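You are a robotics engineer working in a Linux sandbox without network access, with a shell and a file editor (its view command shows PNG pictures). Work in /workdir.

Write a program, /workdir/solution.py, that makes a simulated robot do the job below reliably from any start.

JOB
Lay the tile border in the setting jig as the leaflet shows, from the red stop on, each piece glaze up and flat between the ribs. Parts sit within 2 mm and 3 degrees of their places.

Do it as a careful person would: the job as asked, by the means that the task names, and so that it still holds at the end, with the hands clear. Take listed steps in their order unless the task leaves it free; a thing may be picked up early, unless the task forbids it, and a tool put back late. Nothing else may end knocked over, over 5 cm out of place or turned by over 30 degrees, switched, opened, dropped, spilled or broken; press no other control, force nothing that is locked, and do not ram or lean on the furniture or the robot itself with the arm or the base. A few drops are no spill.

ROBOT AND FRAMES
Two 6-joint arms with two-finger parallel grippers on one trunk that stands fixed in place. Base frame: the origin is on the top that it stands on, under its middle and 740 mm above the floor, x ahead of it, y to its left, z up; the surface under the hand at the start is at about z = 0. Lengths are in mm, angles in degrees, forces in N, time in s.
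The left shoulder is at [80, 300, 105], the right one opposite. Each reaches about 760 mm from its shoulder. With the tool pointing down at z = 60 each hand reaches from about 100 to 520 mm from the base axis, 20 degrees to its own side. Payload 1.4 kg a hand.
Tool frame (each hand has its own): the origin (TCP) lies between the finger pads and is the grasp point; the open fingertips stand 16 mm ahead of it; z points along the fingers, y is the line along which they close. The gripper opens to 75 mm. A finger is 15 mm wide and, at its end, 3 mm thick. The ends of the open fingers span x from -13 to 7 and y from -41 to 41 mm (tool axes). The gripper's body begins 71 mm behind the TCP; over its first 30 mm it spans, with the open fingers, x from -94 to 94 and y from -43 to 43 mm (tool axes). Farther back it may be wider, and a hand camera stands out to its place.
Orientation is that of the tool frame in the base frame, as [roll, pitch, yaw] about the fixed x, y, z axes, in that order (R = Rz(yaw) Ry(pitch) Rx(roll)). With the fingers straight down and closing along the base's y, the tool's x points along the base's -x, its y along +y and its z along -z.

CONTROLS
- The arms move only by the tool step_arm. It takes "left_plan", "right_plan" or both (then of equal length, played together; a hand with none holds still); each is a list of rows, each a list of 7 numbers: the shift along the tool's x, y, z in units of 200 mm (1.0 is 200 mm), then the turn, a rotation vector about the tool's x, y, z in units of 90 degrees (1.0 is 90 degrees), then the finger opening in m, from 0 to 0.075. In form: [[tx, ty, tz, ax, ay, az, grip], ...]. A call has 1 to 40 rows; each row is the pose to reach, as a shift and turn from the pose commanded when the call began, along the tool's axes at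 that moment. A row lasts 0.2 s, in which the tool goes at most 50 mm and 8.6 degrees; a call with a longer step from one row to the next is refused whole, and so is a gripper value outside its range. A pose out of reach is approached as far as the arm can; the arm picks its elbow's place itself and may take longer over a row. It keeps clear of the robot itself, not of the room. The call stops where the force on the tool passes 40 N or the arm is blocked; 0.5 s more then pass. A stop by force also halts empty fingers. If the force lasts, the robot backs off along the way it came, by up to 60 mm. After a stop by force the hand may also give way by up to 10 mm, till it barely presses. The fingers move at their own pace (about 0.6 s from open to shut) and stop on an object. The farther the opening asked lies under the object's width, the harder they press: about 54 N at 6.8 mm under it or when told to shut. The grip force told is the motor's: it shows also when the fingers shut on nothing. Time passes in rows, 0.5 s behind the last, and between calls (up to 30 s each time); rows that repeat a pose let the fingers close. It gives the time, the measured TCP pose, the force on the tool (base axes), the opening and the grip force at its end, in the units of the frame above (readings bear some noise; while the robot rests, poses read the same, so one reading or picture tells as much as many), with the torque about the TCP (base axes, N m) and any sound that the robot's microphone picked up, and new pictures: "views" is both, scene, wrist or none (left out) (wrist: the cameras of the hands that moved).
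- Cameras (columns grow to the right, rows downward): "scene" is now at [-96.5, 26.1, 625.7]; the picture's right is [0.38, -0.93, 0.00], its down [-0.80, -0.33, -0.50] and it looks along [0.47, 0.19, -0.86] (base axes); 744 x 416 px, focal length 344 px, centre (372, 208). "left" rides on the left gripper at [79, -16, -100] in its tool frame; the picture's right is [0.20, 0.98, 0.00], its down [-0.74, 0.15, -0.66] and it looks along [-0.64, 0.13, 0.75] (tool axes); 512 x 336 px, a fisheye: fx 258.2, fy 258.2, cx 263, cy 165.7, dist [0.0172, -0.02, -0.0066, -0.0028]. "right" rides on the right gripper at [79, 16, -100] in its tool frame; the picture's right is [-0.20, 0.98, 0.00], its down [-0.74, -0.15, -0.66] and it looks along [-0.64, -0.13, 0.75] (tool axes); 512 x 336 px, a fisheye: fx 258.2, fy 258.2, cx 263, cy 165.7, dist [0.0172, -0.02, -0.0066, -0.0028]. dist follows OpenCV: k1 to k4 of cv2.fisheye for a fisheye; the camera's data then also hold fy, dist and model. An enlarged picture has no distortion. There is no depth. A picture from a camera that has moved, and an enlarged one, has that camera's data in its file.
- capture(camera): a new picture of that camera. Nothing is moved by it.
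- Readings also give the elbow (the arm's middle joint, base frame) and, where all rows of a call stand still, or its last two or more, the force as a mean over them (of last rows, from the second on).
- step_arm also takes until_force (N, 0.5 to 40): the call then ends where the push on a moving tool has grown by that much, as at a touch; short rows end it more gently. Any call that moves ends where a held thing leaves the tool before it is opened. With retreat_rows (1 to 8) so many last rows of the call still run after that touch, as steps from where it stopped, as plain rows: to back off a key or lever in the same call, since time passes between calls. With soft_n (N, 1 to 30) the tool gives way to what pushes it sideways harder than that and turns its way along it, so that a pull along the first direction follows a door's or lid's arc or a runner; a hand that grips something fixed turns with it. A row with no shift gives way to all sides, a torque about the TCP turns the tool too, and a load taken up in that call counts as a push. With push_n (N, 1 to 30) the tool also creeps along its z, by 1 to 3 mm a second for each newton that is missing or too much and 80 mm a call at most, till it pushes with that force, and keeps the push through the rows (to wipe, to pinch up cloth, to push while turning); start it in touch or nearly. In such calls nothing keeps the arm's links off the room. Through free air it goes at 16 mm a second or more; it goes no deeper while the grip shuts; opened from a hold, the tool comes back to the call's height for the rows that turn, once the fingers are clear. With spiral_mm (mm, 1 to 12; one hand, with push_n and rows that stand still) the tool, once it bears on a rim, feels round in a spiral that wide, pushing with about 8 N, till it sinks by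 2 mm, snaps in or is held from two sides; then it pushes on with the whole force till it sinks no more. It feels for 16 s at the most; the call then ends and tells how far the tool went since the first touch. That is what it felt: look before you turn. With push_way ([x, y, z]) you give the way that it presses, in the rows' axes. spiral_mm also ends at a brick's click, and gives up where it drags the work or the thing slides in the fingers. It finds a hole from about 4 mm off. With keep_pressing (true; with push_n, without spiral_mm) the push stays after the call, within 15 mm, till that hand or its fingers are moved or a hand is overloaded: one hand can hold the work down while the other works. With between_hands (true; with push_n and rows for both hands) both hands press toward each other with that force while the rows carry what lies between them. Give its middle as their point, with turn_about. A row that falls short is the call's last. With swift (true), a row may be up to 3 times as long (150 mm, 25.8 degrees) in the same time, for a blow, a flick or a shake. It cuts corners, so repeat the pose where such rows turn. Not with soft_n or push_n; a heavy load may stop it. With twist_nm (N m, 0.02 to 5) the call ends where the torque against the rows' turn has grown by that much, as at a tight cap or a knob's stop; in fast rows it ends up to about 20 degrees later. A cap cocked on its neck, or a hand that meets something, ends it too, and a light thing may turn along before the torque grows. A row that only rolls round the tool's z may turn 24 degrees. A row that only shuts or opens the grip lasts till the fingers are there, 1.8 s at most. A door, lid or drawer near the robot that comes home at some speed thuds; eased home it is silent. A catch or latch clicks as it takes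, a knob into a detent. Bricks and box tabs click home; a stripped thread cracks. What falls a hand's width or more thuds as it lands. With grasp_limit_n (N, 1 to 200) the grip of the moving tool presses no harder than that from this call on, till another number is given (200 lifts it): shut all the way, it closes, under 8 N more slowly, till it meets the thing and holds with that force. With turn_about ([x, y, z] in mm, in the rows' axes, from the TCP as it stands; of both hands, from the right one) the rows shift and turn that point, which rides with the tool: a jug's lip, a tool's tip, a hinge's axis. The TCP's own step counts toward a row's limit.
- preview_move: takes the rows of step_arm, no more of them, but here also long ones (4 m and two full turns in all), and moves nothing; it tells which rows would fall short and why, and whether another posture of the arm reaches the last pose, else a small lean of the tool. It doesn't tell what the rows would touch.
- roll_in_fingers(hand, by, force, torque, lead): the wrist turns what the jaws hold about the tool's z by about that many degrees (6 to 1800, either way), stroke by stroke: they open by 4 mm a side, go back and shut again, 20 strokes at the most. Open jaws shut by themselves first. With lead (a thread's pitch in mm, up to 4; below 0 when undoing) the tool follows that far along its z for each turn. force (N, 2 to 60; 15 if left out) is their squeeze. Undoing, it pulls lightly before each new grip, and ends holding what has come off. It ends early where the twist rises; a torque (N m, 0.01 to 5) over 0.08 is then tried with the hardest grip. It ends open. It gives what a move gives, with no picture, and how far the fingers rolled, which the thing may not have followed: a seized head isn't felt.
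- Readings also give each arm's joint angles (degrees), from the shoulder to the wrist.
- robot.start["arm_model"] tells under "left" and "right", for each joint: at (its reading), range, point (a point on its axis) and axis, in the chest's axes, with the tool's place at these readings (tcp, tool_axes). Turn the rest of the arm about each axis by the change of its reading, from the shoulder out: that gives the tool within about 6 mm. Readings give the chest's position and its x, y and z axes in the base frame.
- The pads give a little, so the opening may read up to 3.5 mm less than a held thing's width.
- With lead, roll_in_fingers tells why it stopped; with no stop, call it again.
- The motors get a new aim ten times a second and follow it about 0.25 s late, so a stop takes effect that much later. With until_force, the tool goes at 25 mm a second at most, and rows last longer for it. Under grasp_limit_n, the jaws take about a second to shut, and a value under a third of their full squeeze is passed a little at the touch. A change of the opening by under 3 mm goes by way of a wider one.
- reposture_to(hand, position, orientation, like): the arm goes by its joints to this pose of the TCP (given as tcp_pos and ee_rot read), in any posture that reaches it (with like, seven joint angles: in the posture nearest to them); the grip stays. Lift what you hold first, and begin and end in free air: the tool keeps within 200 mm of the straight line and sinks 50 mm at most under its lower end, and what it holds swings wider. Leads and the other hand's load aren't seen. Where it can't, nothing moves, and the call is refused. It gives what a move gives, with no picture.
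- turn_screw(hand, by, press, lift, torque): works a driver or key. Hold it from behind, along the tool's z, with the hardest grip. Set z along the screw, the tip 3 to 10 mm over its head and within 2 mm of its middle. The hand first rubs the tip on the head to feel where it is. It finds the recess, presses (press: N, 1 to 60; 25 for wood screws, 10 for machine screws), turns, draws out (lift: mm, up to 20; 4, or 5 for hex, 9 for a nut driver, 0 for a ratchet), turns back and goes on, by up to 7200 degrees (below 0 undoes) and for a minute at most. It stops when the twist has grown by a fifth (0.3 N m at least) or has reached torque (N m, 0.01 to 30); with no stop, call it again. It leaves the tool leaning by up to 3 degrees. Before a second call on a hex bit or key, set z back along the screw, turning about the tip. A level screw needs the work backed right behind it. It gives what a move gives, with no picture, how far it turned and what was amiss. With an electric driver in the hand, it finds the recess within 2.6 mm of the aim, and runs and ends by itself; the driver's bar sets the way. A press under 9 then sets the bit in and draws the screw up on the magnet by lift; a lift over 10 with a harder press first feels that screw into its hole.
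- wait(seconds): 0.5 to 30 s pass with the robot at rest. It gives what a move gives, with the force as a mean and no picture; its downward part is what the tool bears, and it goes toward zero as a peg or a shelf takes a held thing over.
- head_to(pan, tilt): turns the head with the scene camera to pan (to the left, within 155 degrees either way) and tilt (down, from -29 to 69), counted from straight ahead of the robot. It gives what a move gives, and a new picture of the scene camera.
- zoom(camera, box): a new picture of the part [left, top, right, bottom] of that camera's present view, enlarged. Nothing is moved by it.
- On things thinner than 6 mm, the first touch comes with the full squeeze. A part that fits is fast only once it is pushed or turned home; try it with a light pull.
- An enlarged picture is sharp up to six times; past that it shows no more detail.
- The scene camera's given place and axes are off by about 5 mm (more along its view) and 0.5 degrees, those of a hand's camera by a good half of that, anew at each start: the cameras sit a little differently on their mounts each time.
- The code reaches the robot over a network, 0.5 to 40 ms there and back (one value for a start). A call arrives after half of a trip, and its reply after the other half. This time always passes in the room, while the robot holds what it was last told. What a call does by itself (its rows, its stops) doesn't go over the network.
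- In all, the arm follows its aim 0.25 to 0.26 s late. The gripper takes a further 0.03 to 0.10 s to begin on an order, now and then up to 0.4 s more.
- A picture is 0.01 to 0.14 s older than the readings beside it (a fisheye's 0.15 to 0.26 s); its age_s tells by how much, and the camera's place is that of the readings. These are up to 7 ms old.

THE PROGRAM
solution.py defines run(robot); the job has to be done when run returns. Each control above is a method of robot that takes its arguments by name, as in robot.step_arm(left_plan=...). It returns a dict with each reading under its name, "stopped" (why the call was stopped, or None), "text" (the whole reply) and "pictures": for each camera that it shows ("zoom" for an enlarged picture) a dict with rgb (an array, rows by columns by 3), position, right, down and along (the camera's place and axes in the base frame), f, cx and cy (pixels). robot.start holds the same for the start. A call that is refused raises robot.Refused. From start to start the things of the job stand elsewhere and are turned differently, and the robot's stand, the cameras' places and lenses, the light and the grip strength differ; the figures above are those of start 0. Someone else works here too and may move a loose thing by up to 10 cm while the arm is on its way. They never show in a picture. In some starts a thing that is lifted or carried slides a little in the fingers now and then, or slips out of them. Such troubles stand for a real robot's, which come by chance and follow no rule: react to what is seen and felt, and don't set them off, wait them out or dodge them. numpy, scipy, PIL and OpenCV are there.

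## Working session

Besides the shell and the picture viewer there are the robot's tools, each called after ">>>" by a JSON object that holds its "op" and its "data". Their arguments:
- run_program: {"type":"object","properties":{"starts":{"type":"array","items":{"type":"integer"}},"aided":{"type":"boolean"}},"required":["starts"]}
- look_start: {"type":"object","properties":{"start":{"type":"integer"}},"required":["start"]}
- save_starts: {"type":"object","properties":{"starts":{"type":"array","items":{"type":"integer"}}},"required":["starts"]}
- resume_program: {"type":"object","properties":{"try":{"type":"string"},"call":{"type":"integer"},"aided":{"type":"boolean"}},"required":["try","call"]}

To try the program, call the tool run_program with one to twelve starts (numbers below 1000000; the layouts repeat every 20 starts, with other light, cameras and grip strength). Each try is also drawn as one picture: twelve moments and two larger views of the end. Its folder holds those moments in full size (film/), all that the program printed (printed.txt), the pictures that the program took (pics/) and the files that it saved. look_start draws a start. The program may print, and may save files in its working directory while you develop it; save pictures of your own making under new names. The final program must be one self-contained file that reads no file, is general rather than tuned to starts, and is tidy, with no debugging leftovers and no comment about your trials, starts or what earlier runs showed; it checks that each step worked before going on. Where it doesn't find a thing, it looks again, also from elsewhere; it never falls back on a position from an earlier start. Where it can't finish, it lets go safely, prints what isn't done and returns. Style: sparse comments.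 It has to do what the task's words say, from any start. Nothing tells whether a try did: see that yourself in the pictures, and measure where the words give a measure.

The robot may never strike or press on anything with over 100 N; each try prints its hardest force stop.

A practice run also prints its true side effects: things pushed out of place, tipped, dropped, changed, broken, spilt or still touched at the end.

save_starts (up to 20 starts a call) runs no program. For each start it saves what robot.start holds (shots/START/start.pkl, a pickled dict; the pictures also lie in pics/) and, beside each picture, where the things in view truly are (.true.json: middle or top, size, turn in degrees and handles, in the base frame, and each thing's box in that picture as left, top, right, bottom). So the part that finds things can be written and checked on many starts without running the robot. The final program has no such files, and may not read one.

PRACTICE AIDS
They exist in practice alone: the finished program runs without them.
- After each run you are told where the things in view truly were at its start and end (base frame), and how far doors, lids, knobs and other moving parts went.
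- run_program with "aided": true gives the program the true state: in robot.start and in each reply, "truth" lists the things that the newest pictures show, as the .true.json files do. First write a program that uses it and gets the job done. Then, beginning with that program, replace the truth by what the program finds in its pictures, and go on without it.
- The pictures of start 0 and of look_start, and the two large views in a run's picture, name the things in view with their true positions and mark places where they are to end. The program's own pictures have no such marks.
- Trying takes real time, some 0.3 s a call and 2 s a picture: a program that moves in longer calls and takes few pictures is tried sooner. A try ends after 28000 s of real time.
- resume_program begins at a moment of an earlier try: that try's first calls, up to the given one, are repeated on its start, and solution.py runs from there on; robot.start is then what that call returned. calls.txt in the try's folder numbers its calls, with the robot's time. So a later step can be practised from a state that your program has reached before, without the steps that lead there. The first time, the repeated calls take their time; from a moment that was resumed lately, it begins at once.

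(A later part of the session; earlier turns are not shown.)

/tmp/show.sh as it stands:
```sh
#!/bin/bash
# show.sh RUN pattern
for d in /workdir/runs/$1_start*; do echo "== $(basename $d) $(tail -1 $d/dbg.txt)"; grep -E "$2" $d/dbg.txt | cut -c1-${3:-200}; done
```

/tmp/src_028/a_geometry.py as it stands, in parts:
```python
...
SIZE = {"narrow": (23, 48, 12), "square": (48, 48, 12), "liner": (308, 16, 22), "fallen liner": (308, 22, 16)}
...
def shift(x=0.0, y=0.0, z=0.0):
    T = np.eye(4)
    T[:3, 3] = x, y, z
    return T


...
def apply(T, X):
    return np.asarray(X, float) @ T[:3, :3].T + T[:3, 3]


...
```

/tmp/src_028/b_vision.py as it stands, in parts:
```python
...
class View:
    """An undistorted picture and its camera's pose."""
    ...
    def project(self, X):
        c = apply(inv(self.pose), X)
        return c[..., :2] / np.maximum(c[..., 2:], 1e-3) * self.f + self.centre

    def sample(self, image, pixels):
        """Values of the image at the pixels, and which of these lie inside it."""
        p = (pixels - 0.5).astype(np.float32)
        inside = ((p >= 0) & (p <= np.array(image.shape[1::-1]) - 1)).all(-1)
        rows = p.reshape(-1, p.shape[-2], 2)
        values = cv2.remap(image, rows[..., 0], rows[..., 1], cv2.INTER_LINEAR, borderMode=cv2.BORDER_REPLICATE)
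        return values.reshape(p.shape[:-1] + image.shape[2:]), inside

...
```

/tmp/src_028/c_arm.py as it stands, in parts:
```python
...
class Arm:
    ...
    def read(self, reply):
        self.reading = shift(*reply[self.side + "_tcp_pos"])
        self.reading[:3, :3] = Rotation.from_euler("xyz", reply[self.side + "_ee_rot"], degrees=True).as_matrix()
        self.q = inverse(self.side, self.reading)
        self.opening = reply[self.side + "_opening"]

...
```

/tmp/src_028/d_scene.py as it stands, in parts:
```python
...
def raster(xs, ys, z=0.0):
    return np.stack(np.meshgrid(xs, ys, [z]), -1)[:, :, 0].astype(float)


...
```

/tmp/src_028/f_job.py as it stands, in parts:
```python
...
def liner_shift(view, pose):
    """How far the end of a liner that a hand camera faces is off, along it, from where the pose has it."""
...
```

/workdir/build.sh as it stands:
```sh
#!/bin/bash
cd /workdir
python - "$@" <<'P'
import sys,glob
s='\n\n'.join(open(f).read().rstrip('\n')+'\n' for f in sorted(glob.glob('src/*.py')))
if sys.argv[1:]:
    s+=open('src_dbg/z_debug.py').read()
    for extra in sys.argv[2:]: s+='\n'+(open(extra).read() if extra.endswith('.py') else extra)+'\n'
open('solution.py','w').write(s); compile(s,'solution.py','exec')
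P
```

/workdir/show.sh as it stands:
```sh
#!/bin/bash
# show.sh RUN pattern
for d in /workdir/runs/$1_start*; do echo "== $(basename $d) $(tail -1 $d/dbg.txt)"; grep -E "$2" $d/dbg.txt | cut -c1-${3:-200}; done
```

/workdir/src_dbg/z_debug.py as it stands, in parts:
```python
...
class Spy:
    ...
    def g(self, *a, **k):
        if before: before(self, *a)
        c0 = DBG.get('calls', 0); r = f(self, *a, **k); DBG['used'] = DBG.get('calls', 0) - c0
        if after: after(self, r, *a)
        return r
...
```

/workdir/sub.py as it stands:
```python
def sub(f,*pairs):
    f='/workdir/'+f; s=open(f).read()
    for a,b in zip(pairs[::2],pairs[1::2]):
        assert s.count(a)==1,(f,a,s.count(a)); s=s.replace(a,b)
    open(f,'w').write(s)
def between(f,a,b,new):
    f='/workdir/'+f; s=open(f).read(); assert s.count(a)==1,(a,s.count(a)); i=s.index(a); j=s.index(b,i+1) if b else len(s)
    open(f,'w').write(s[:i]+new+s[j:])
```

```bash
cd /workdir && ./show.sh 029 'TROUBLE|SHIFT|LOCATE|PICK.*liner|PUT|ODD|SLID|INSERT False|STANDUP' 230; ls runs/029_start1000/*.pkl
```

```text
== 029_start1000 [1324] calls 846 looks 91 real 1742 cpu 43
[424]   INSERT False () [-0.33 -2.74  2.92 -0.61  0.19 -0.17] [ 0.7  0.3 -0.7 -0.4  1.5  0.2]
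[424] TROUBLE the green square does not go into its place call 263 pic 43
[424] PUT call 263 [278.5  532.07   4.79]
[750] PICK call 489 left  black liner [ 272.96 -141.53    4.  ] spin 0 tilt 8 
[770]   SHIFT -8.0
[770]   LOCATE [ 269.94 -131.44    5.96    0.      0.    178.62] rough [ 269.73 -138.81    4.  ] TRUE black pencil liner [269.0, -131.0, 15.0] yaw -1.0 tilt 0 z [4.0, 26.0]
[858] PICK call 563 right  black liner [ 271.84 -193.73    4.  ] spin 180 tilt 16 relay [155. 180.]
[882]   SHIFT 0.0
[882]   LOCATE [ 265.   -189.44    5.12    0.      0.    177.15] rough [ 264.79 -197.02    4.  ] TRUE black pencil liner [268.0, -185.0, 15.0] yaw -1.0 tilt 0 z [4.0, 26.0]
[890] PUT call 581 [155. 180.   0.]
[914] PICK call 594 left  black liner [161.58 183.11   0.  ] spin 0 tilt 0 
[952]   SHIFT 74.0
[952] TROUBLE the black liner is not where it was call 611 pic 84
[968] PICK call 622 right ASKEW black liner [163.41 180.21   0.  ] spin 0 tilt 16 relay [155. 180.]
[1037]   SHIFT 2.0
[1037]   LOCATE [152.85 177.6    0.41   0.01  -0.01  80.22] rough [156.45 177.05   0.  ] TRUE black pencil liner [152.0, 183.0, 11.0] yaw 82.0 tilt 0 z [0.0, 22.0]
[1042] PUT call 672 [155. 180.   0.]
[1059] PICK call 684 left  black liner [161.59 183.47   0.  ] spin 180 tilt 8 
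[1096]   SHIFT 74.0
[1096] TROUBLE the black liner is not where it was call 700 pic 86
[1113] PICK call 711 right ASKEW black liner [162.69 183.96   0.  ] spin 0 tilt 24 relay [155. 220.]
[1182]   SHIFT 2.0
[1182]   LOCATE [151.53 180.6    0.21  -0.12   0.15  80.44] rough [155.5  180.01   0.  ] TRUE black pencil liner [151.0, 186.0, 11.0] yaw 82.0 tilt 0 z [0.0, 22.0]
[1188] PUT call 762 [155. 220.   0.]
[1204] PICK call 773 left  black liner [161.69 224.09   0.  ] spin 180 tilt 0 
[1244]   SHIFT 0.0
[1244]   LOCATE [160.23 225.65  -0.67   0.     0.    81.26] rough [157.61 226.12   0.  ] TRUE black pencil liner [152.0, 226.0, 11.0] yaw 81.0 tilt 0 z [0.0, 22.0]
runs/029_start1000/ls078.pkl
runs/029_start1000/ls083.pkl
runs/029_start1000/ls084.pkl
runs/029_start1000/ls085.pkl
runs/029_start1000/ls086.pkl
runs/029_start1000/ls087.pkl
runs/029_start1000/ls088.pkl
runs/029_start1000/scene.pkl
```

```bash
cd /workdir && ./build.sh && cat > t_ls.py <<'P'
import pickle,sys,glob,numpy as np,cv2
from PIL import Image
import importlib.util
src='\n\n'.join(open(f).read() for f in sorted(glob.glob('/workdir/src/*.py'))); exec(src)
np.set_printoptions(precision=0,suppress=True,linewidth=220)
def load(f):
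    rgb,ff,c,pose,p,r,tr=pickle.load(open(f,'rb'))
    return View(dict(rgb=rgb,f=ff,cx=c[0],cy=c[1]),pose),p,r
if __name__=='__main__':
    ims=[]
    for f in sys.argv[1:]:
        view,pose,r=load(f)
        way, along = np.sign(view.pose[:3, 2] @ pose[:3, 0]), np.arange(0, 280, 2)
        X = apply(pose, raster(way * along, [-19, -15, -6, -3, 0, 3, 6, 15, 19], 20))
        light, inside = view.sample(view.rgb.max(-1), view.project(X))
        core, flank = light[2:7].min(0), np.minimum(light[:2].max(0), light[7:].max(0))
        print(f,r,liner_shift(view,pose)); print(' along',along[::4]);print(' core ',core[::4]);print(' flank',flank[::4])
        im=view.rgb.astype('uint8').copy()
        for u in view.project(X[[0,8]][:,[0,77,114,139]]).reshape(-1,2): cv2.circle(im,tuple(u.astype(int)),2,(0,255,255),-1)
        ims.append(im)
    Image.fromarray(np.hstack(ims)).save('/tmp/m.png')
P
python t_ls.py runs/029_start1000/ls084.pkl runs/029_start1000/ls086.pkl runs/029_start1000/ls088.pkl
```

```text
runs/029_start1000/ls084.pkl 74.0 74.0
 along [  0   8  16  24  32  40  48  56  64  72  80  88  96 104 112 120 128 136 144 152 160 168 176 184 192 200 208 216 224 232 240 248 256 264 272]
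 core  [ 11.  12.  29.  40.  52.  46.  40.  44.  42.  47.  44.  42.  51.  55.  52.  50.  54.  54.  58.  64.  42.  55. 108.  86.  81. 103.  94.  91. 114.  98.  92.  94. 101. 112. 104.]
 flank [213. 213. 210. 251. 226. 215. 211. 201. 214. 216. 216. 216. 220. 224. 225. 229. 232. 233. 167.  27.  61. 103. 143. 150. 152. 156. 160. 166. 170. 174. 174. 174. 174. 175. 174.]
runs/029_start1000/ls086.pkl 74.0 74.0
 along [  0   8  16  24  32  40  48  56  64  72  80  88  96 104 112 120 128 136 144 152 160 168 176 184 192 200 208 216 224 232 240 248 256 264 272]
 core  [ 16.  18.  39.  42.  51.  44.  42.  35.  42.  42.  51.  49.  51.  50.  50.  48.  55.  56.  57.  54.  46.  55. 102.  88.  91.  82.  88. 103.  92.  92. 106. 104.  97.  90.  86.]
 flank [225. 193. 187. 239. 215. 205. 190. 192. 204. 204. 205. 205. 211. 211. 210. 218. 221. 219. 156.  25.  57.  97. 134. 143. 146. 148. 153. 158. 162. 166. 166. 165. 166. 165. 166.]
runs/029_start1000/ls088.pkl 0.0 0.0
 along [  0   8  16  24  32  40  48  56  64  72  80  88  96 104 112 120 128 136 144 152 160 168 176 184 192 200 208 216 224 232 240 248 256 264 272]
 core  [ 18.  15.  41.  48.  49.  48.  44.  44.  42.  49.  50.  56.  53.  55.  52.  51.  52.  54.  56.  53. 237. 237. 235. 102.  30.  47.  78. 122. 105. 121. 109. 102. 103. 111. 122.]
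 flank [206. 212. 225. 231. 239. 204. 205. 226. 207. 214. 210. 208. 215. 216. 210. 211. 234. 236. 239. 237. 235. 235. 231.  81.  34.  70. 143. 170. 175. 177. 178. 178. 177. 178. 177.]
```

View /tmp/m.png

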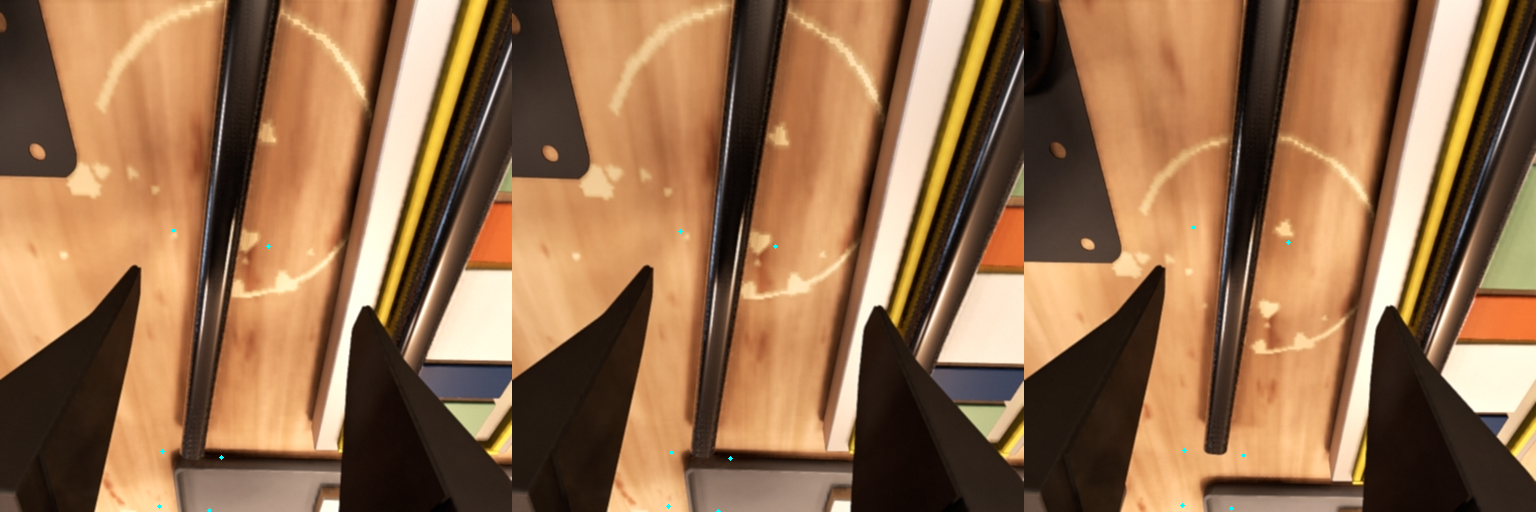

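```bash
cd /workdir && awk -F'[][]' '$2>=335 && $2<=424' runs/029_start1000/dbg.txt | grep -v -E 'fit#|settle' | cut -c1-210; cat > t_ls2.py <<'P'
from t_ls import *
def variant(view, pose):
    length, _, height = SIZE["liner"]
    way, along = np.sign(view.pose[:3, 2] @ pose[:3, 0]), np.arange(0, 280, 2)
    X = apply(pose, raster(way * along, [-19, -15, -6, -3, 0, 3, 6, 15, 19], height - 2))
    light, inside = view.sample(view.rgb.max(-1), view.project(X))
    core, flank = light[2:7].min(0), np.minimum(light[:2].max(0), light[7:].max(0))
    there, gone = np.median(light[2:7], 0) < 0.65 * flank, core > np.maximum(0.75 * flank, 1.5 * np.percentile(core[:40], 70) + 15)
    evidence = np.select([~inside.all(0), there, gone, along > length / 2], [0, 1, -2, -1])
    return along[(np.cumsum(evidence) - abs(along - length / 2) / 20).argmax()] - length / 2
for f in sorted(glob.glob('runs/*/ls*.pkl')):
    view,pose,r=load(f); way=np.sign(view.pose[:3, 2] @ pose[:3, 0])
    print(f[5:],[[int(g(view,pose@shift(-way*d))) for d in (-50,0,50)] for g in (liner_shift,variant)])
P
python t_ls2.py
```

```text
[342] grasped 47.1 square hold [-0.06  0.    0.45  0.   -0.04  0.  ]
[346]   inspect [ 0.9   1.13 13.16 -0.03  1.23 -0.12] tips 5.2  [ 0.2  0.3 -0.8 -0.2  1.4 -0.1] TRUE green square tile [-0.3 -1. ] z[35.0, 48.0] mid 13.0 tilt 1
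[351]   sink 1 [ 0.27  0.47  0.23 -0.11 -0.04  0.18]
[351]   INSERT True () [-0.25  0.52  0.76  0.12 -0.04 -0.17] [ 0.2  0.3 -0.8 -0.2  1.4 -0.1]
[362]   EXAMINE [-0.31  0.31  1.15  1.35 -1.6   0.21] [0.41 2.38] TRUE green square tile [0.7 0. ] z[22.0, 34.0] mid 0.0 tilt 0
[376] grasped 47.1 square hold [ 0.21  0.    0.4   0.   -0.1   0.  ]
[379]   inspect [-0.05  0.81 12.45 -0.26  1.22  0.14] tips 5.5  [ 0.1  0.2 -0.8 -0.4  1.3  0.2] TRUE green square tile [-0.3 -1. ] z[33.0, 47.0] mid 12.0 tilt 2
[387]   sink 1 [-0.23  0.05  0.22 -0.19  0.03  0.02]
[387]   INSERT True () [ 0.23  0.12  0.79  0.19  0.02 -0.01] [ 0.1  0.2 -0.8 -0.4  1.3  0.2]
[398]   EXAMINE [-0.49  0.07  1.38  0.92 -1.72  0.07] [0.54 2.49] TRUE green square tile [-0.3  0. ] z[22.0, 34.0] mid 0.0 tilt 0
[410] grasped 47.3 square hold [-0.56  0.    0.11  0.   -0.11  0.  ]
[414]   inspect [ 0.8   0.39 12.87 -0.57  1.17  0.1 ] tips 4.8  [ 0.7  0.3 -0.7 -0.4  1.5  0.2] TRUE green square tile [-0.3  0. ] z[34.0, 48.0] mid 13.0 tilt 2
[424]   sink 3 [ 0.21 -2.51 -1.95  0.61  0.18  0.16]
[424]   INSERT False () [-0.33 -2.74  2.92 -0.61  0.19 -0.17] [ 0.7  0.3 -0.7 -0.4  1.5  0.2]
[424] TROUBLE the green square does not go into its place call 263 pic 43
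[424] PUT call 263 [278.5  532.07   4.79]
029_start1000/ls078.pkl [[-58, -8, 14], [-58, -8, 10]]
029_start1000/ls083.pkl [[-26, 0, 24], [-50, 0, 22]]
029_start1000/ls084.pkl [[24, 74, 42], [-32, 0, 40]]
029_start1000/ls085.pkl [[-48, 2, 52], [-48, 2, 52]]
029_start1000/ls086.pkl [[24, 74, 124], [-32, 0, 40]]
029_start1000/ls087.pkl [[-46, 2, 52], [-46, 2, 52]]
029_start1000/ls088.pkl [[-48, 0, 50], [-48, 0, 50]]
```

```bash
cd /workdir && python - <<'P'
import re,glob,numpy as np
rows=[]
for f in sorted(glob.glob('runs/02[0-9]_*/dbg.txt')):
    for l in open(f):
        m=re.search(r'EXAMINE \[(.*?)\] \[(.*?)\] TRUE (.*?) \[(.*?)\] z\[(.*?), (.*?)\] mid (\S+) tilt (\S+)',l)
        if m: rows.append((f[5:19],m[3],np.array(m[1].split(),float),np.array(m[2].split(),float),float(m[7]),float(m[8]),float(m[6])))
ok=[r for r in rows if r[4]==0 and r[5]<1 and r[6]<=34]; bad=[r for r in rows if not(r[4]==0 and r[5]<1 and r[6]<=34)]
print(len(ok),len(bad))
np.set_printoptions(precision=2,suppress=True)
for name in sorted({r[1] for r in ok}):
    R=[r for r in ok if r[1]==name]
    print(name,len(R),'z',np.percentile([r[2][2] for r in R],[0,50,90,100]),'up',np.percentile([r[3][1] for r in R],[0,50,90,98,100]),'aside',np.percentile([r[3][0] for r in R],[50,100]))
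for r in sorted(ok,key=lambda r:-r[3][1])[:12]: print(r)
print('BAD')
for r in bad: print(r)
P
grep -B12 -A3 'does not go' runs/026_start25/dbg.txt | grep -v settle | cut -c1-200
```

```text
232 0
blue narrow tile 56 z [-2.12 -0.69  0.15  0.97] up [-1.34 -0.3   0.97  1.67  2.11] aside [0.56 1.92]
green square tile 61 z [-1.76 -0.04  0.74  1.96] up [-0.98  0.2   1.57  2.48  2.76] aside [0.46 1.51]
orange narrow tile 58 z [-2.57 -0.39  0.34  2.19] up [-1.77 -0.08  0.9   2.68  3.25] aside [0.53 1.42]
white square tile 57 z [-1.85  0.    0.4   1.37] up [-1.32  0.28  0.63  1.21  2.28] aside [0.41 0.99]
('025_start38/db', 'orange narrow tile', array([ 0.2 , -0.53,  2.15, -0.28, -4.96, -0.2 ]), array([0.57, 3.25]), 0.0, 0.0, 34.0)
('025_start38/db', 'orange narrow tile', array([-0.04, -0.51,  2.19,  0.3 , -2.52,  0.25]), array([0.56, 2.82]), 0.0, 0.0, 34.0)
('026_start32/db', 'green square tile', array([-0.46, -0.06,  1.96, -1.02,  0.89, -0.15]), array([0.52, 2.76]), 0.0, 0.0, 34.0)
('029_start1000/', 'green square tile', array([-0.49,  0.07,  1.38,  0.92, -1.72,  0.07]), array([0.54, 2.49]), 0.0, 0.0, 34.0)
('029_start1000/', 'green square tile', array([-0.22,  0.22,  1.48,  0.81, -1.43,  0.32]), array([0.37, 2.42]), 0.0, 0.0, 34.0)
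('029_start1000/', 'green square tile', array([-0.31,  0.31,  1.15,  1.35, -1.6 ,  0.21]), array([0.41, 2.38]), 0.0, 0.0, 34.0)
('029_start1000/', 'green square tile', array([-0.41, -0.41,  1.07,  1.55,  1.55,  0.47]), array([0.63, 2.37]), 0.0, 0.0, 34.0)
('025_start29/db', 'white square tile', array([ 0.46, -0.09,  1.37, -0.83, -1.34, -0.74]), array([0.79, 2.28]), 0.0, 0.0, 34.0)
('025_start21/db', 'green square tile', array([-0.39, -0.72,  0.6 , -2.12,  1.78,  0.24]), array([0.83, 2.24]), 0.0, 0.0, 34.0)
('027_start43/db', 'blue narrow tile', array([ 1.37,  0.42,  0.31,  2.13, -4.6 ,  1.15]), array([1.92, 2.11]), 0.0, 0.0, 34.0)
('026_start45/db', 'orange narrow tile', array([-0.23,  0.03,  0.8 , -1.82, -1.37, -1.08]), array([0.7 , 1.84]), 0.0, 0.0, 34.0)
('025_start34/db', 'blue narrow tile', array([ 1.13,  0.09,  0.37, -1.89, -2.71, -1.19]), array([1.66, 1.69]), 0.0, 0.0, 34.0)
BAD
[240]   sink 3 [ 0.67  0.21 -3.4   0.18  0.25 -0.23]
[240]   INSERT False () [-0.71  0.18  4.43 -0.17  0.25  0.23] [-0.7 -0.7 -2.   0.8 -0.9  0.7]
[245]    fit#19 jig sup 1.00/66 [-0.12 -0.15  0.32 -0.   -0.02  0.14]
[245]    fit#19 narrow sup 0.81/67 [-1.24 -0.84 -0.63 -0.05 -0.32 -0.08]
[245]    fit#19 narrow sup 0.88/67 [ 0.17 -0.73 -2.1  -0.34 -8.53 -0.15]
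[245]   inspect [-1.15  0.32 16.39 -0.89  0.48 -1.06] tips 4.7  [-1.2 -0.8 -0.6 -0.1 -0.3 -0.1] TRUE blue narrow tile [-0.44 -1.08] z[32.0, 49.0] mid 12.0 tilt 11
[256]   sink 3 [ 0.98 -0.17 -3.99 -0.08  0.33 -0.12]
[256]   INSERT False () [-1.07 -0.15  5.02  0.08  0.33  0.12] [-1.2 -0.8 -0.6 -0.1 -0.3 -0.1]
[256] TROUBLE the blue narrow does not go into its place call 124 pic 19
[256] PUT call 124 [221.88 491.63   4.31]
[277]    fit#20 narrow sup 0.52/67 [-1.39  0.59 -0.65 -0.05 -0.24 -0.07]
```

```bash
cd /workdir && python - <<'P'
from sub import *
sub('src/f_job.py','''    core, flank = light[2:7].min(0), np.minimum(light[:2].max(0), light[7:].max(0))
    there, gone = core < 0.65 * flank, core > np.maximum(0.75 * flank, 1.5 * np.percentile(core[:40], 70) + 15)
''','''    darkest, flank = light[2:7].min(0), np.minimum(light[:2].max(0), light[7:].max(0))
    there = np.median(light[2:7], 0) < 0.65 * flank
    gone = darkest > np.maximum(0.75 * flank, 1.5 * np.percentile(darkest[:40], 70) + 15)
''')
P
./build.sh dbg src_dbg/keeplog.py src_dbg/inject.py "DROP={'narrow':.2,'square':.2,'liner':.4}"
```

```text
(no output)
```

>>> {"op": "run_program", "data": {"starts": [110,111,112,113,114,115], "aided": true}}

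```text
start 110: the program ran to its end; ended at 719 s after 398 calls; force stops 0; side effects: none; picture: runs/030_start110/film.png
truly, at the start (base frame, mm): setting jig middle [387.0, 175.0, 16.0], turned 70.0 degrees; blue narrow tile middle [251.0, 471.0, 10.0], turned -86.0 degrees; white square tile middle [349.0, 594.0, 10.0], turned 84.0 degrees; orange narrow tile middle [470.0, -83.0, 10.0], turned 164.0 degrees; green square tile middle [248.0, 571.0, 10.0], turned -84.0 degrees; orange narrow tile middle [441.0, 475.0, 10.0], turned -91.0 degrees; white square tile middle [268.0, -83.0, 10.0], turned -98.0 degrees; blue narrow tile middle [398.0, -92.0, 10.0], turned -91.0 degrees; green square tile middle [359.0, 452.0, 10.0], turned -31.0 degrees; black pencil liner middle [361.0, -166.0, 15.0], turned -5.0 degrees; black pencil liner middle [356.0, -220.0, 15.0], turned -5.0 degrees; grey trim tray middle [362.0, -154.0, 7.0], turned -95.0 degrees; grey tile tray middle [345.0, 528.0, 7.0], turned -89.0 degrees; white narrow tile middle [334.0, -91.0, 10.0], turned -5.0 degrees; red t-shirt middle [670.0, -231.0, 34.0]; grey square tile middle [438.0, 575.0, 10.0], turned -92.0 degrees
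truly, at the end (base frame, mm): setting jig middle [387.0, 175.0, 16.0], turned 70.0 degrees; blue narrow tile middle [339.0, 41.0, 28.0], turned 71.0 degrees; white square tile middle [352.0, 78.0, 28.0], turned -110.0 degrees; orange narrow tile middle [294.0, 142.0, 19.0], turned -110.0 degrees; green square tile middle [378.0, 151.0, 28.0], turned 160.0 degrees; orange narrow tile middle [365.0, 114.0, 28.0], turned 70.0 degrees; white square tile middle [268.0, -83.0, 10.0], turned -98.0 degrees; blue narrow tile middle [398.0, -92.0, 10.0], turned -91.0 degrees; green square tile middle [359.0, 452.0, 10.0], turned -31.0 degrees; black pencil liner middle [361.0, -166.0, 15.0], turned -5.0 degrees; black pencil liner middle [356.0, -220.0, 15.0], turned -5.0 degrees
Looking again: the orange narrow is not in the fingers.
Looking again: the orange narrow is not where it was.
Looking again: the orange narrow cannot be made out.
Looking again: the orange narrow cannot be made out.
Looking again: no orange narrow is in sight and in reach.
Looking again: the orange narrow is not where it was.
Looking again: the fingers met something beside the orange narrow.
Looking again: no orange narrow is in sight and in reach.
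Not laid: pieces 5 (orange narrow), 6 (white square), 7 (blue narrow), 8 (green square), 9 (black liner), 10 (black liner).

start 111: the program ran to its end; ended at 1463 s after 910 calls; force stops 0; side effects: none; picture: runs/030_start111/film.png
truly, at the start (base frame, mm): setting jig middle [370.0, 160.0, 16.0], turned -90.0 degrees; blue narrow tile middle [267.0, 436.0, 10.0], turned -93.0 degrees; white square tile middle [364.0, 544.0, 10.0], turned 46.0 degrees; orange narrow tile middle [475.0, -99.0, 10.0], turned -89.0 degrees; green square tile middle [277.0, 536.0, 10.0], turned -91.0 degrees; orange narrow tile middle [456.0, 417.0, 10.0], turned -98.0 degrees; white square tile middle [275.0, -98.0, 10.0], turned -94.0 degrees; blue narrow tile middle [405.0, -98.0, 10.0], turned -87.0 degrees; green square tile middle [362.0, 432.0, 10.0], turned -97.0 degrees; black pencil liner middle [374.0, -174.0, 15.0], turned -1.0 degrees; black pencil liner middle [372.0, -228.0, 15.0], turned -1.0 degrees; grey trim tray middle [374.0, -162.0, 7.0], turned -91.0 degrees; white narrow tile middle [341.0, -101.0, 10.0], turned -1.0 degrees; grey tile tray middle [367.0, 481.0, 7.0], turned -96.0 degrees; red t-shirt middle [670.0, -231.0, 34.0]; grey square tile middle [466.0, 516.0, 10.0], turned -99.0 degrees
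truly, at the end (base frame, mm): setting jig middle [370.0, 160.0, 16.0], turned -90.0 degrees; blue narrow tile middle [370.0, 302.0, 28.0], turned -90.0 degrees; white square tile middle [370.0, 107.0, 28.0], turned -90.0 degrees; orange narrow tile middle [370.0, 147.0, 28.0], turned -89.0 degrees; green square tile middle [369.0, 186.0, 28.0], turned 0.0 degrees; orange narrow tile middle [370.0, 225.0, 28.0], turned 90.0 degrees; white square tile middle [370.0, 263.0, 28.0], turned 90.0 degrees; blue narrow tile middle [370.0, 69.0, 28.0], turned -90.0 degrees; green square tile middle [370.0, 30.0, 28.0], turned 180.0 degrees; black pencil liner middle [271.0, -60.0, 21.0], turned 11.0 degrees; black pencil liner middle [405.0, 160.0, 33.0], turned -90.0 degrees
Looking again: the white square is not in the fingers.
Looking again: the orange narrow is not in the fingers.
Looking again: the black liner is not in the fingers.
Looking again: the black liner is not in the fingers.
The border is laid.

start 112: the program ran to its end; ended at 2399 s after 1477 calls; force stops 0; side effects: none; picture: runs/030_start112/film.png
truly, at the start (base frame, mm): setting jig middle [358.0, 181.0, 16.0], turned 160.0 degrees; blue narrow tile middle [252.0, 450.0, 10.0], turned -102.0 degrees; white square tile middle [375.0, 534.0, 10.0], turned -42.0 degrees; orange narrow tile middle [463.0, -97.0, 10.0], turned -87.0 degrees; green square tile middle [278.0, 546.0, 10.0], turned -100.0 degrees; orange narrow tile middle [435.0, 400.0, 10.0], turned -107.0 degrees; white square tile middle [263.0, -102.0, 10.0], turned -92.0 degrees; blue narrow tile middle [391.0, -115.0, 10.0], turned -73.0 degrees; green square tile middle [361.0, 426.0, 10.0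], turned 128.0 degrees; black pencil liner middle [364.0, -175.0, 15.0], turned 1.0 degrees; black pencil liner middle [363.0, -328.0, 11.0], turned 177.0 degrees; grey trim tray middle [363.0, -163.0, 7.0], turned -89.0 degrees; white narrow tile middle [329.0, -104.0, 10.0], turned 1.0 degrees; grey tile tray middle [358.0, 478.0, 7.0], turned -105.0 degrees; red t-shirt middle [670.0, -231.0, 34.0]; grey square tile middle [461.0, 496.0, 10.0], turned -108.0 degrees
truly, at the end (base frame, mm): setting jig middle [358.0, 181.0, 16.0], turned 160.0 degrees; blue narrow tile middle [492.0, 132.0, 28.0], turned 160.0 degrees; white square tile middle [455.0, 145.0, 28.0], turned -110.0 degrees; orange narrow tile middle [345.0, 185.0, 28.0], turned -20.0 degrees; green square tile middle [382.0, 172.0, 28.0], turned 160.0 degrees; orange narrow tile middle [419.0, 158.0, 28.0], turned 160.0 degrees; white square tile middle [309.0, 199.0, 28.0], turned -20.0 degrees; blue narrow tile middle [273.0, 212.0, 28.0], turned -20.0 degrees; green square tile middle [236.0, 226.0, 28.0], turned 160.0 degrees; black pencil liner middle [346.0, 148.0, 33.0], turned 160.0 degrees; black pencil liner middle [370.0, 214.0, 33.0], turned 160.0 degrees
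Looking again: the blue narrow is not where it was.
Looking again: the white square is not in the fingers.
Looking again: the white square did not come between the fingers.
Looking again: the white square did not come between the fingers.
Looking again: the white square did not come between the fingers.
Looking again: the white square did not come between the fingers.
Looking again: the white square did not come between the fingers.
Looking again: the white square did not come between the fingers.
Looking again: the green square is not in the fingers.
Looking again: the green square is not in the fingers.
Looking again: the black liner is not in the fingers.
Looking again: the liner does not stand up.
Looking again: the black liner is not in the fingers.
The border is laid.

start 113: the program ran to its end; ended at 1017 s after 612 calls; force stops 0; side effects: none; picture: runs/030_start113/film.png
truly, at the start (base frame, mm): setting jig middle [270.0, 210.0, 16.0], turned -90.0 degrees; blue narrow tile middle [183.0, 498.0, 10.0], turned -86.0 degrees; white square tile middle [276.0, 600.0, 10.0], turned -93.0 degrees; orange narrow tile middle [375.0, -50.0, 10.0], turned -88.0 degrees; green square tile middle [181.0, 598.0, 10.0], turned -84.0 degrees; orange narrow tile middle [373.0, 501.0, 10.0], turned -91.0 degrees; white square tile middle [175.0, -53.0, 10.0], turned -93.0 degrees; blue narrow tile middle [305.0, -50.0, 10.0], turned -86.0 degrees; green square tile middle [278.0, 505.0, 10.0], turned -90.0 degrees; black pencil liner middle [275.0, -127.0, 15.0], turned 0.0 degrees; black pencil liner middle [275.0, -181.0, 15.0], turned 0.0 degrees; tile border leaflet middle [572.0, 211.0, 133.0], turned -94.0 degrees; red t-shirt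 middle [570.0, -181.0, 34.0]; grey trim tray middle [275.0, -115.0, 7.0], turned -90.0 degrees; grey tile tray middle [277.0, 555.0, 7.0], turned -89.0 degrees; white narrow tile middle [241.0, -55.0, 10.0], turned 0.0 degrees
truly, at the end (base frame, mm): setting jig middle [270.0, 210.0, 16.0], turned -90.0 degrees; blue narrow tile middle [270.0, 352.0, 28.0], turned -90.0 degrees; white square tile middle [270.0, 158.0, 28.0], turned 180.0 degrees; orange narrow tile middle [270.0, 196.0, 28.0], turned 90.0 degrees; green square tile middle [270.0, 80.0, 28.0], turned 179.0 degrees; orange narrow tile middle [270.0, 275.0, 28.0], turned -91.0 degrees; white square tile middle [270.0, 313.0, 28.0], turned 0.0 degrees; blue narrow tile middle [270.0, 119.0, 28.0], turned -90.0 degrees; green square tile middle [271.0, 236.0, 28.0], turned -90.0 degrees; black pencil liner middle [234.0, 210.0, 33.0], turned 90.0 degrees; black pencil liner middle [306.0, 210.0, 33.0], turned 90.0 degrees
Looking again: the orange narrow is not where it was.
Looking again: the orange narrow is not in the fingers.
Looking again: the black liner is not in the fingers.
The border is laid.

start 114: the program ran to its end; ended at 1533 s after 885 calls; force stops 0; side effects: none; picture: runs/030_start114/film.png
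truly, at the start (base frame, mm): setting jig middle [379.0, 174.0, 16.0], turned 38.0 degrees; blue narrow tile middle [237.0, 473.0, 10.0], turned -99.0 degrees; white square tile middle [350.0, 552.0, 10.0], turned -106.0 degrees; orange narrow tile middle [472.0, -72.0, 10.0], turned -80.0 degrees; green square tile middle [257.0, 571.0, 10.0], turned -97.0 degrees; orange narrow tile middle [423.0, 435.0, 10.0], turned -104.0 degrees; white square tile middle [274.0, -102.0, 10.0], turned -85.0 degrees; blue narrow tile middle [394.0, -64.0, 10.0], turned -82.0 degrees; green square tile middle [342.0, 429.0, 10.0], turned 31.0 degrees; black pencil liner middle [384.0, -162.0, 15.0], turned 8.0 degrees; black pencil liner middle [391.0, -215.0, 15.0], turned 8.0 degrees; grey trim tray middle [382.0, -150.0, 7.0], turned -82.0 degrees; white narrow tile middle [340.0, -95.0, 10.0], turned 8.0 degrees; grey tile tray middle [341.0, 508.0, 7.0], turned -102.0 degrees; grey square tile middle [443.0, 533.0, 10.0], turned -105.0 degrees; red t-shirt middle [670.0, -231.0, 34.0]
truly, at the end (base frame, mm): setting jig middle [379.0, 174.0, 16.0], turned 38.0 degrees; blue narrow tile middle [267.0, 86.0, 28.0], turned 38.0 degrees; white square tile middle [299.0, 109.0, 28.0], turned 39.0 degrees; orange narrow tile middle [389.0, 182.0, 28.0], turned 38.0 degrees; green square tile middle [481.0, 255.0, 28.0], turned -142.0 degrees; orange narrow tile middle [329.0, 134.0, 28.0], turned 38.0 degrees; white square tile middle [419.0, 206.0, 28.0], turned 129.0 degrees; blue narrow tile middle [450.0, 230.0, 28.0], turned 38.0 degrees; green square tile middle [359.0, 158.0, 28.0], turned -52.0 degrees; black pencil liner middle [357.0, 201.0, 33.0], turned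 -141.0 degrees; black pencil liner middle [401.0, 146.0, 33.0], turned -141.0 degrees
Looking again: the white square is not in the fingers.
Looking again: the white square did not come between the fingers.
Looking again: the white square is not in the fingers.
Looking again: the white square is not where it was.
Looking again: the blue narrow is not in the fingers.
Looking again: the blue narrow is not where it was.
Looking again: the black liner is not in the fingers.
The border is laid.

start 115: the program ran to its end; ended at 3861 s after 2626 calls; force stops 0; side effects: none; picture: runs/030_start115/film.png
truly, at the start (base frame, mm): setting jig middle [370.0, 160.0, 16.0], turned -90.0 degrees; blue narrow tile middle [245.0, 448.0, 10.0], turned -149.0 degrees; white square tile middle [329.0, 562.0, 10.0], turned -119.0 degrees; orange narrow tile middle [457.0, -82.0, 10.0], turned -84.0 degrees; green square tile middle [251.0, 557.0, 10.0], turned -80.0 degrees; orange narrow tile middle [449.0, 474.0, 10.0], turned -87.0 degrees; white square tile middle [261.0, -116.0, 10.0], turned -116.0 degrees; blue narrow tile middle [387.0, -86.0, 10.0], turned -82.0 degrees; green square tile middle [354.0, 471.0, 10.0], turned -86.0 degrees; black pencil liner middle [362.0, -165.0, 15.0], turned 4.0 degrees; black pencil liner middle [365.0, -259.0, 15.0], turned 3.0 degrees; grey trim tray middle [361.0, -153.0, 7.0], turned -86.0 degrees; grey tile tray middle [350.0, 520.0, 7.0], turned -85.0 degrees; white narrow tile middle [324.0, -96.0, 10.0], turned 4.0 degrees; grey square tile middle [441.0, 573.0, 10.0], turned -88.0 degrees; red t-shirt middle [670.0, -231.0, 34.0]
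truly, at the end (base frame, mm): setting jig middle [370.0, 160.0, 16.0], turned -90.0 degrees; blue narrow tile middle [370.0, 303.0, 28.0], turned -90.0 degrees; white square tile middle [370.0, 264.0, 28.0], turned -180.0 degrees; orange narrow tile middle [370.0, 146.0, 28.0], turned 90.0 degrees; green square tile middle [370.0, 30.0, 28.0], turned -90.0 degrees; orange narrow tile middle [370.0, 225.0, 28.0], turned 90.0 degrees; white square tile middle [370.0, 107.0, 28.0], turned -180.0 degrees; blue narrow tile middle [370.0, 69.0, 28.0], turned -90.0 degrees; green square tile middle [370.0, 185.0, 28.0], turned -90.0 degrees; black pencil liner middle [405.0, 136.0, 37.0], turned -90.0 degrees; black pencil liner middle [334.0, 160.0, 33.0], turned 90.0 degrees
Looking again: the green square is not in the fingers.
Looking again: the orange narrow does not go into its place.
Looking again: the black liner is not in the fingers.
Looking again: the liner does not stand up.
Looking again: the liner does not stand up.
Looking again: the liner does not stand up.
Looking again: the black liner did not come between the fingers.
Looking again: the black liner is not where it was.
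Looking again: the black liner is not where it was.
Looking again: the black liner did not come between the fingers.
Not laid: pieces 10 (black liner).
```

```bash
cd /workdir; awk -F'[][]' '$2>=900' runs/030_start111/dbg.txt | grep -v -E 'settle|  tv |  mv ' | cut -c1-220 | head -120
```

```text
[910] INJECTED DROP black liner [310.36  98.57 104.24]
[910] TROUBLE the black liner is not in the fingers call 533 pic 71
[926] survey jig [374.01 156.19] -90 far 528 black liner 373,-180,4; black liner 208,74,0; white narrow 341,-107,4; grey square 472,514,4
[926]   ODD black pencil liner [207.0, 78.0, 8.0] yaw 66.0 tilt 90 [0.0, 16.0]
[926] PICK call 544 left  black liner [207.78  74.39   0.  ] spin 180 tilt 0 
[942]    fit#72 liner sup 0.65/40 [-0.   -5.46 -0.55  0.01 -0.01 -0.22]
[942]    fit#72 fallen liner sup 0.86/42 [-0.   -2.84  1.26  0.   -0.18 -0.2 ]
[952]   touch -0.7 7 tipz 15.3
[953]   SHIFT 0.0
[953]   LOCATE [214.33  75.26  -6.68   0.     0.    65.34] rough [211.75  76.44   0.  ] TRUE black pencil liner [207.0, 78.0, 8.0] yaw 66.0 tilt 90 z [0.0, 16.0]
[962] grasped 21.6 fallen liner hold [-0.25  0.   -5.16  0.   -0.15  0.  ]
[962] STANDUP call 564
[962] PUT call 564 [230. 160.   0.]
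[977]   sink 2 [-1.19  1.14 -0.44  0.01 -0.17  0.02]
[986]   touch -0.5 3 tipz 7.5
[996]   touch -0.7 5 tipz 9.9
[1002]    fit#73 liner sup 0.90/40 [ 0.    5.54 -0.22 -0.01 -0.36 -0.07]
[1002]    fit#73 fallen liner sup 0.77/44 [ 0.    8.17 -4.33 -0.02  0.02 -0.12]
[1012]   touch 4.9 5 tipz 20.9
[1013]   SHIFT 0.0
[1013]   LOCATE [225.88 158.    -1.08   0.     0.    99.91] rough [231.34 158.96   0.  ] TRUE black pencil liner [217.0, 161.0, 11.0] yaw 100.0 tilt 0 z [0.0, 22.0]
[1019] grasped 15.7 liner hold [ 0.4  -0.    0.69  0.    0.03  0.  ]
[1026]    fit#74 jig sup 0.92/105 [-1.34 -0.63  0.91  0.1   0.17 -0.11]
[1026]    fit#74 liner sup 0.90/20 [-0.   -0.39  0.04  0.06 -0.31 -0.21]
[1026]    fit#74 liner sup 1.00/19 [-0.   -0.35  0.37  0.05 -1.27 -0.01]
[1026]   inspect [-2.87  0.59 33.68  0.65 -0.01 -0.09] tips 10.1  [-0.  -0.4  0.   0.1 -0.3 -0.2] TRUE black pencil liner [ 1.  -1.6] z[56.0, 81.0] mid 36.0 tilt 1
[1030]    fit#75 jig sup 0.92/93 [ 1.16 -0.91  0.74  0.2   0.06 -0.19]
[1030]    fit#75 liner sup 0.85/20 [-0.   -0.38  0.04  0.05 -0.25 -0.21]
[1030]    fit#75 liner sup 0.95/19 [-0.   -0.21  0.38  0.03 -1.52  0.05]
[1030]   inspect [-24.34   0.12  21.73   0.3    3.22   0.26] tips 10.1  [-0.  -0.4  0.   0.1 -0.2 -0.2] TRUE black pencil liner [21.  -0.6] z[36.0, 77.0] mid 24.0 tilt 4
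[1046]   slide True 8
[1047]   INSERT True (1,) [ 0.5  -1.59  3.23 -0.39  2.27  0.11] [-0.  -0.4  0.   0.1 -0.2 -0.2]
[1052]    fit#76 jig sup 0.90/157 [-0.42  0.55  0.07  0.06  0.2   0.22]
[1052]    fit#76 liner sup 0.75/32 [-0.   -0.67  0.    0.   -0.    0.05]
[1059]   touch -1.3 2 tipz 43.1
[1065]   touch -1.3 2 tipz 33.1
[1074]   touch -0.9 2 tipz 43.5
[1080]   touch -1.0 2 tipz 33.4
[1082]   FEEL ends [0.11 0.05] y 0.35 TRUE black pencil liner [0.  0.4] z[22.0, 44.0] mid 0.0 tilt 0
[1082] LAID 8 [  0.     0.35   0.     0.     0.   180.  ] TRUE black pencil liner [0.  0.4] z[22.0, 44.0] mid 0.0 tilt 0
[1096] survey jig [374.24 156.3 ] -90 far 528 black liner 373,-180,4; white narrow 341,-107,4; grey square 472,513,4
[1096] PICK call 660 right  black liner [ 373.38 -180.09    4.  ] spin 180 tilt 0 relay [155.   0.]
[1110]    fit#77 liner sup 0.95/40 [ 0.   -2.15 -0.84  0.   -0.1  -0.28]
[1110]    fit#77 fallen liner sup 0.65/43 [ 0.    0.44 -0.12 -0.   -0.01 -0.33]
[1118]   touch 10.1 4 tipz 26.1
[1119]   SHIFT 4.0
[1119]   LOCATE [ 372.27 -176.58    4.14    0.      0.    178.44] rough [ 372.22 -178.73    4.  ] TRUE black pencil liner [374.0, -174.0, 15.0] yaw -1.0 tilt 0 z [4.0, 26.0]
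[1126] grasped 15.8 liner hold [-0.15 -0.    0.1   0.   -0.12  0.  ]
[1126] PUT call 675 [155.   0.   0.]
[1138] INJECTED DROP black liner [216.61 -17.79 105.61]
[1138] TROUBLE the black liner is not in the fingers call 683 pic 77
[1154] survey jig [374.33 156.58] -90 far 528 ASKEW black liner 324,145,28; white narrow 341,-107,4; grey square 472,514,4
[1154]   ODD black pencil liner [265.0, -40.0, 29.0] yaw 15.0 tilt 5 [4.0, 53.0]
[1154] PICK call 694 left ASKEW black liner [324.16 144.78  28.  ] spin 180 tilt 0 relay [200. 120.]
[1171]    fit#78 liner sup 0.90/39 [ -0.   -13.22  15.68   0.01  -0.38  -0.17]
[1171]    fit#78 fallen liner sup 0.92/48 [ -0.   -16.18 -16.73  -0.     0.49  -0.25]
[1172]    fit#79 liner sup 1.00/40 [ 0.   -0.91  8.06 -0.   -1.54  0.4 ]
[1172]    fit#79 fallen liner sup 0.93/45 [ -0.25  -0.08 -14.5   -0.01   0.67   0.25]
[1188]   touch 27.3 11 tipz 43.3
[1206]   touch 27.3 11 tipz 43.3
[1222]   touch 27.1 11 tipz 43.1
[1224]   SHIFT 0.0
[1224]   LOCATE [344.45 146.69  21.25   0.01  -0.01  90.15] rough [327.36 146.69  28.  ] TRUE black pencil liner [335.0, 160.0, 33.0] yaw 90.0 tilt 0 z [22.0, 44.0]
[1238] grasped 15.8 liner hold [-0.42  0.    1.66  0.   -0.17  0.  ]
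[1238] PUT call 754 [200. 120.   0.]
[1262]   sink 2 [ 3.33 -2.31 -0.73  0.5   0.27 -0.04]
[1265] PICK call 767 left  black liner [197.29 113.82   0.  ] spin 0 tilt 0 
[1274]    fit#80 liner sup 0.88/40 [-0.    0.33 -1.15 -0.    0.19 -0.27]
[1274]    fit#80 fallen liner sup 0.52/42 [ 0.    3.15 -0.04 -0.   -0.   -0.21]
[1283]   touch 5.1 5 tipz 21.1
[1285]   SHIFT 12.0
[1285]   LOCATE [ 200.77  115.57   -0.94   -0.     -0.   -120.23] rough [200.48 115.73   0.  ] TRUE black pencil liner [187.0, 108.0, 11.0] yaw -120.0 tilt 0 z [0.0, 22.0]
[1292] grasped 15.6 liner hold [-0.13  0.   -0.09  0.   -0.09  0.  ]
[1300]    fit#81 jig sup 0.70/103 [-0.7   0.62 -1.33 -0.05 -0.06  0.11]
[1300]    fit#81 liner sup 1.00/23 [-0.    0.57  0.05 -0.08  0.04 -0.06]
[1300]    fit#81 liner sup 1.00/23 [ 0.    0.51  0.44 -0.07 -0.06 -0.08]
[1300]   inspect [ 3.7  -3.56 35.2  -0.4  -0.15 -0.08] tips 9.4  [-0.   0.6  0.  -0.1  0.  -0.1] TRUE black pencil liner [14.  -4.4] z[57.0, 80.0] mid 35.0 tilt 0
[1305]    fit#82 jig sup 0.72/102 [ 1.28  0.37  1.17  0.02 -0.23  0.02]
[1305]    fit#82 liner sup 0.96/23 [ 0.    0.58  0.05 -0.08  0.09 -0.06]
[1305]    fit#82 liner sup 0.95/22 [-0.    0.53  0.47 -0.08  0.28 -0.02]
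[1305]   inspect [25.34 -0.71 22.29 -0.06 -2.97  0.08] tips 9.4  [ 0.   0.6  0.  -0.1  0.1 -0.1] TRUE black pencil liner [35.  -0.4] z[37.0, 77.0] mid 24.0 tilt 3
[1331]   slide True 11
[1338]   INSERT True (-1,) [-4.2   9.26  5.34  2.52  1.38 -0.29] [-0.   0.6  0.  -0.1  0.1 -0.1]
[1343]    fit#83 jig sup 0.86/158 [-0.77 -0.63  0.51 -0.1   0.44 -0.34]
[1343]    fit#83 liner sup 0.62/42 [ 0.   -2.4   0.02  0.    0.01 -0.05]
[1351]   touch 6.2 2 tipz 50.7
[1358]   touch -1.5 2 tipz 33.0
[1367]   touch 2.1 2 tipz 46.5
[1374]   touch -1.1 2 tipz 33.4
[1375]   FEEL ends [7.91 2.72] y -0.35 TRUE black pencil liner [-6.   0.6] z[22.0, 55.0] mid 6.0 tilt 20
[1383] grasped 16.2 liner hold [-0.33  0.    0.35  0.    0.15  0.  ]
[1390]    fit#84 jig sup 0.88/112 [-1.13  0.5   1.27 -0.14 -0.13  0.28]
[1390]    fit#84 liner sup 0.91/23 [-0.    0.15  0.01 -0.02 -0.05  0.08]
[1390]    fit#84 liner sup 0.91/23 [-0.    0.15  0.06 -0.02 -0.05  0.09]
[1390]   inspect [-25.09  -0.44  21.48  -0.24   3.1   -0.38] tips 9.8  [-0.   0.2  0.  -0.  -0.1  0.1] TRUE black pencil liner [-32.    0.6] z[34.0, 75.0] mid 21.0 tilt 8
[1409]   slide True 10
[1411]   INSERT True (1,) [-0.65 -1.42  3.02 -0.    2.52 -0.22] [ 0.   0.1 -0.  -0.  -0.1  0.1]
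[1415]    fit#85 jig sup 0.76/143 [ 2.38 -0.78 -1.16  0.    0.3  -0.02]
[1415]    fit#85 liner sup 0.83/42 [ 0.    0.99  0.01 -0.    0.02 -0.03]
[1424]   touch -0.8 2 tipz 43.6
[1431]   touch -0.9 2 tipz 33.5
[1440]   touch -0.2 2 tipz 44.2
[1447]   touch -0.7 2 tipz 33.8
[1449]   FEEL ends [0.07 0.44] y -0.35 TRUE black pencil liner [ 0.  -0.4] z[22.0, 44.0] mid 0.0 tilt 0
[1449] LAID 9 [ 0.   -0.35  0.    0.    0.    0.  ] TRUE black pencil liner [ 0.  -0.4] z[22.0, 44.0] mid 0.0 tilt 0
[1463] calls 910 looks 85 real 1867 cpu 59
```

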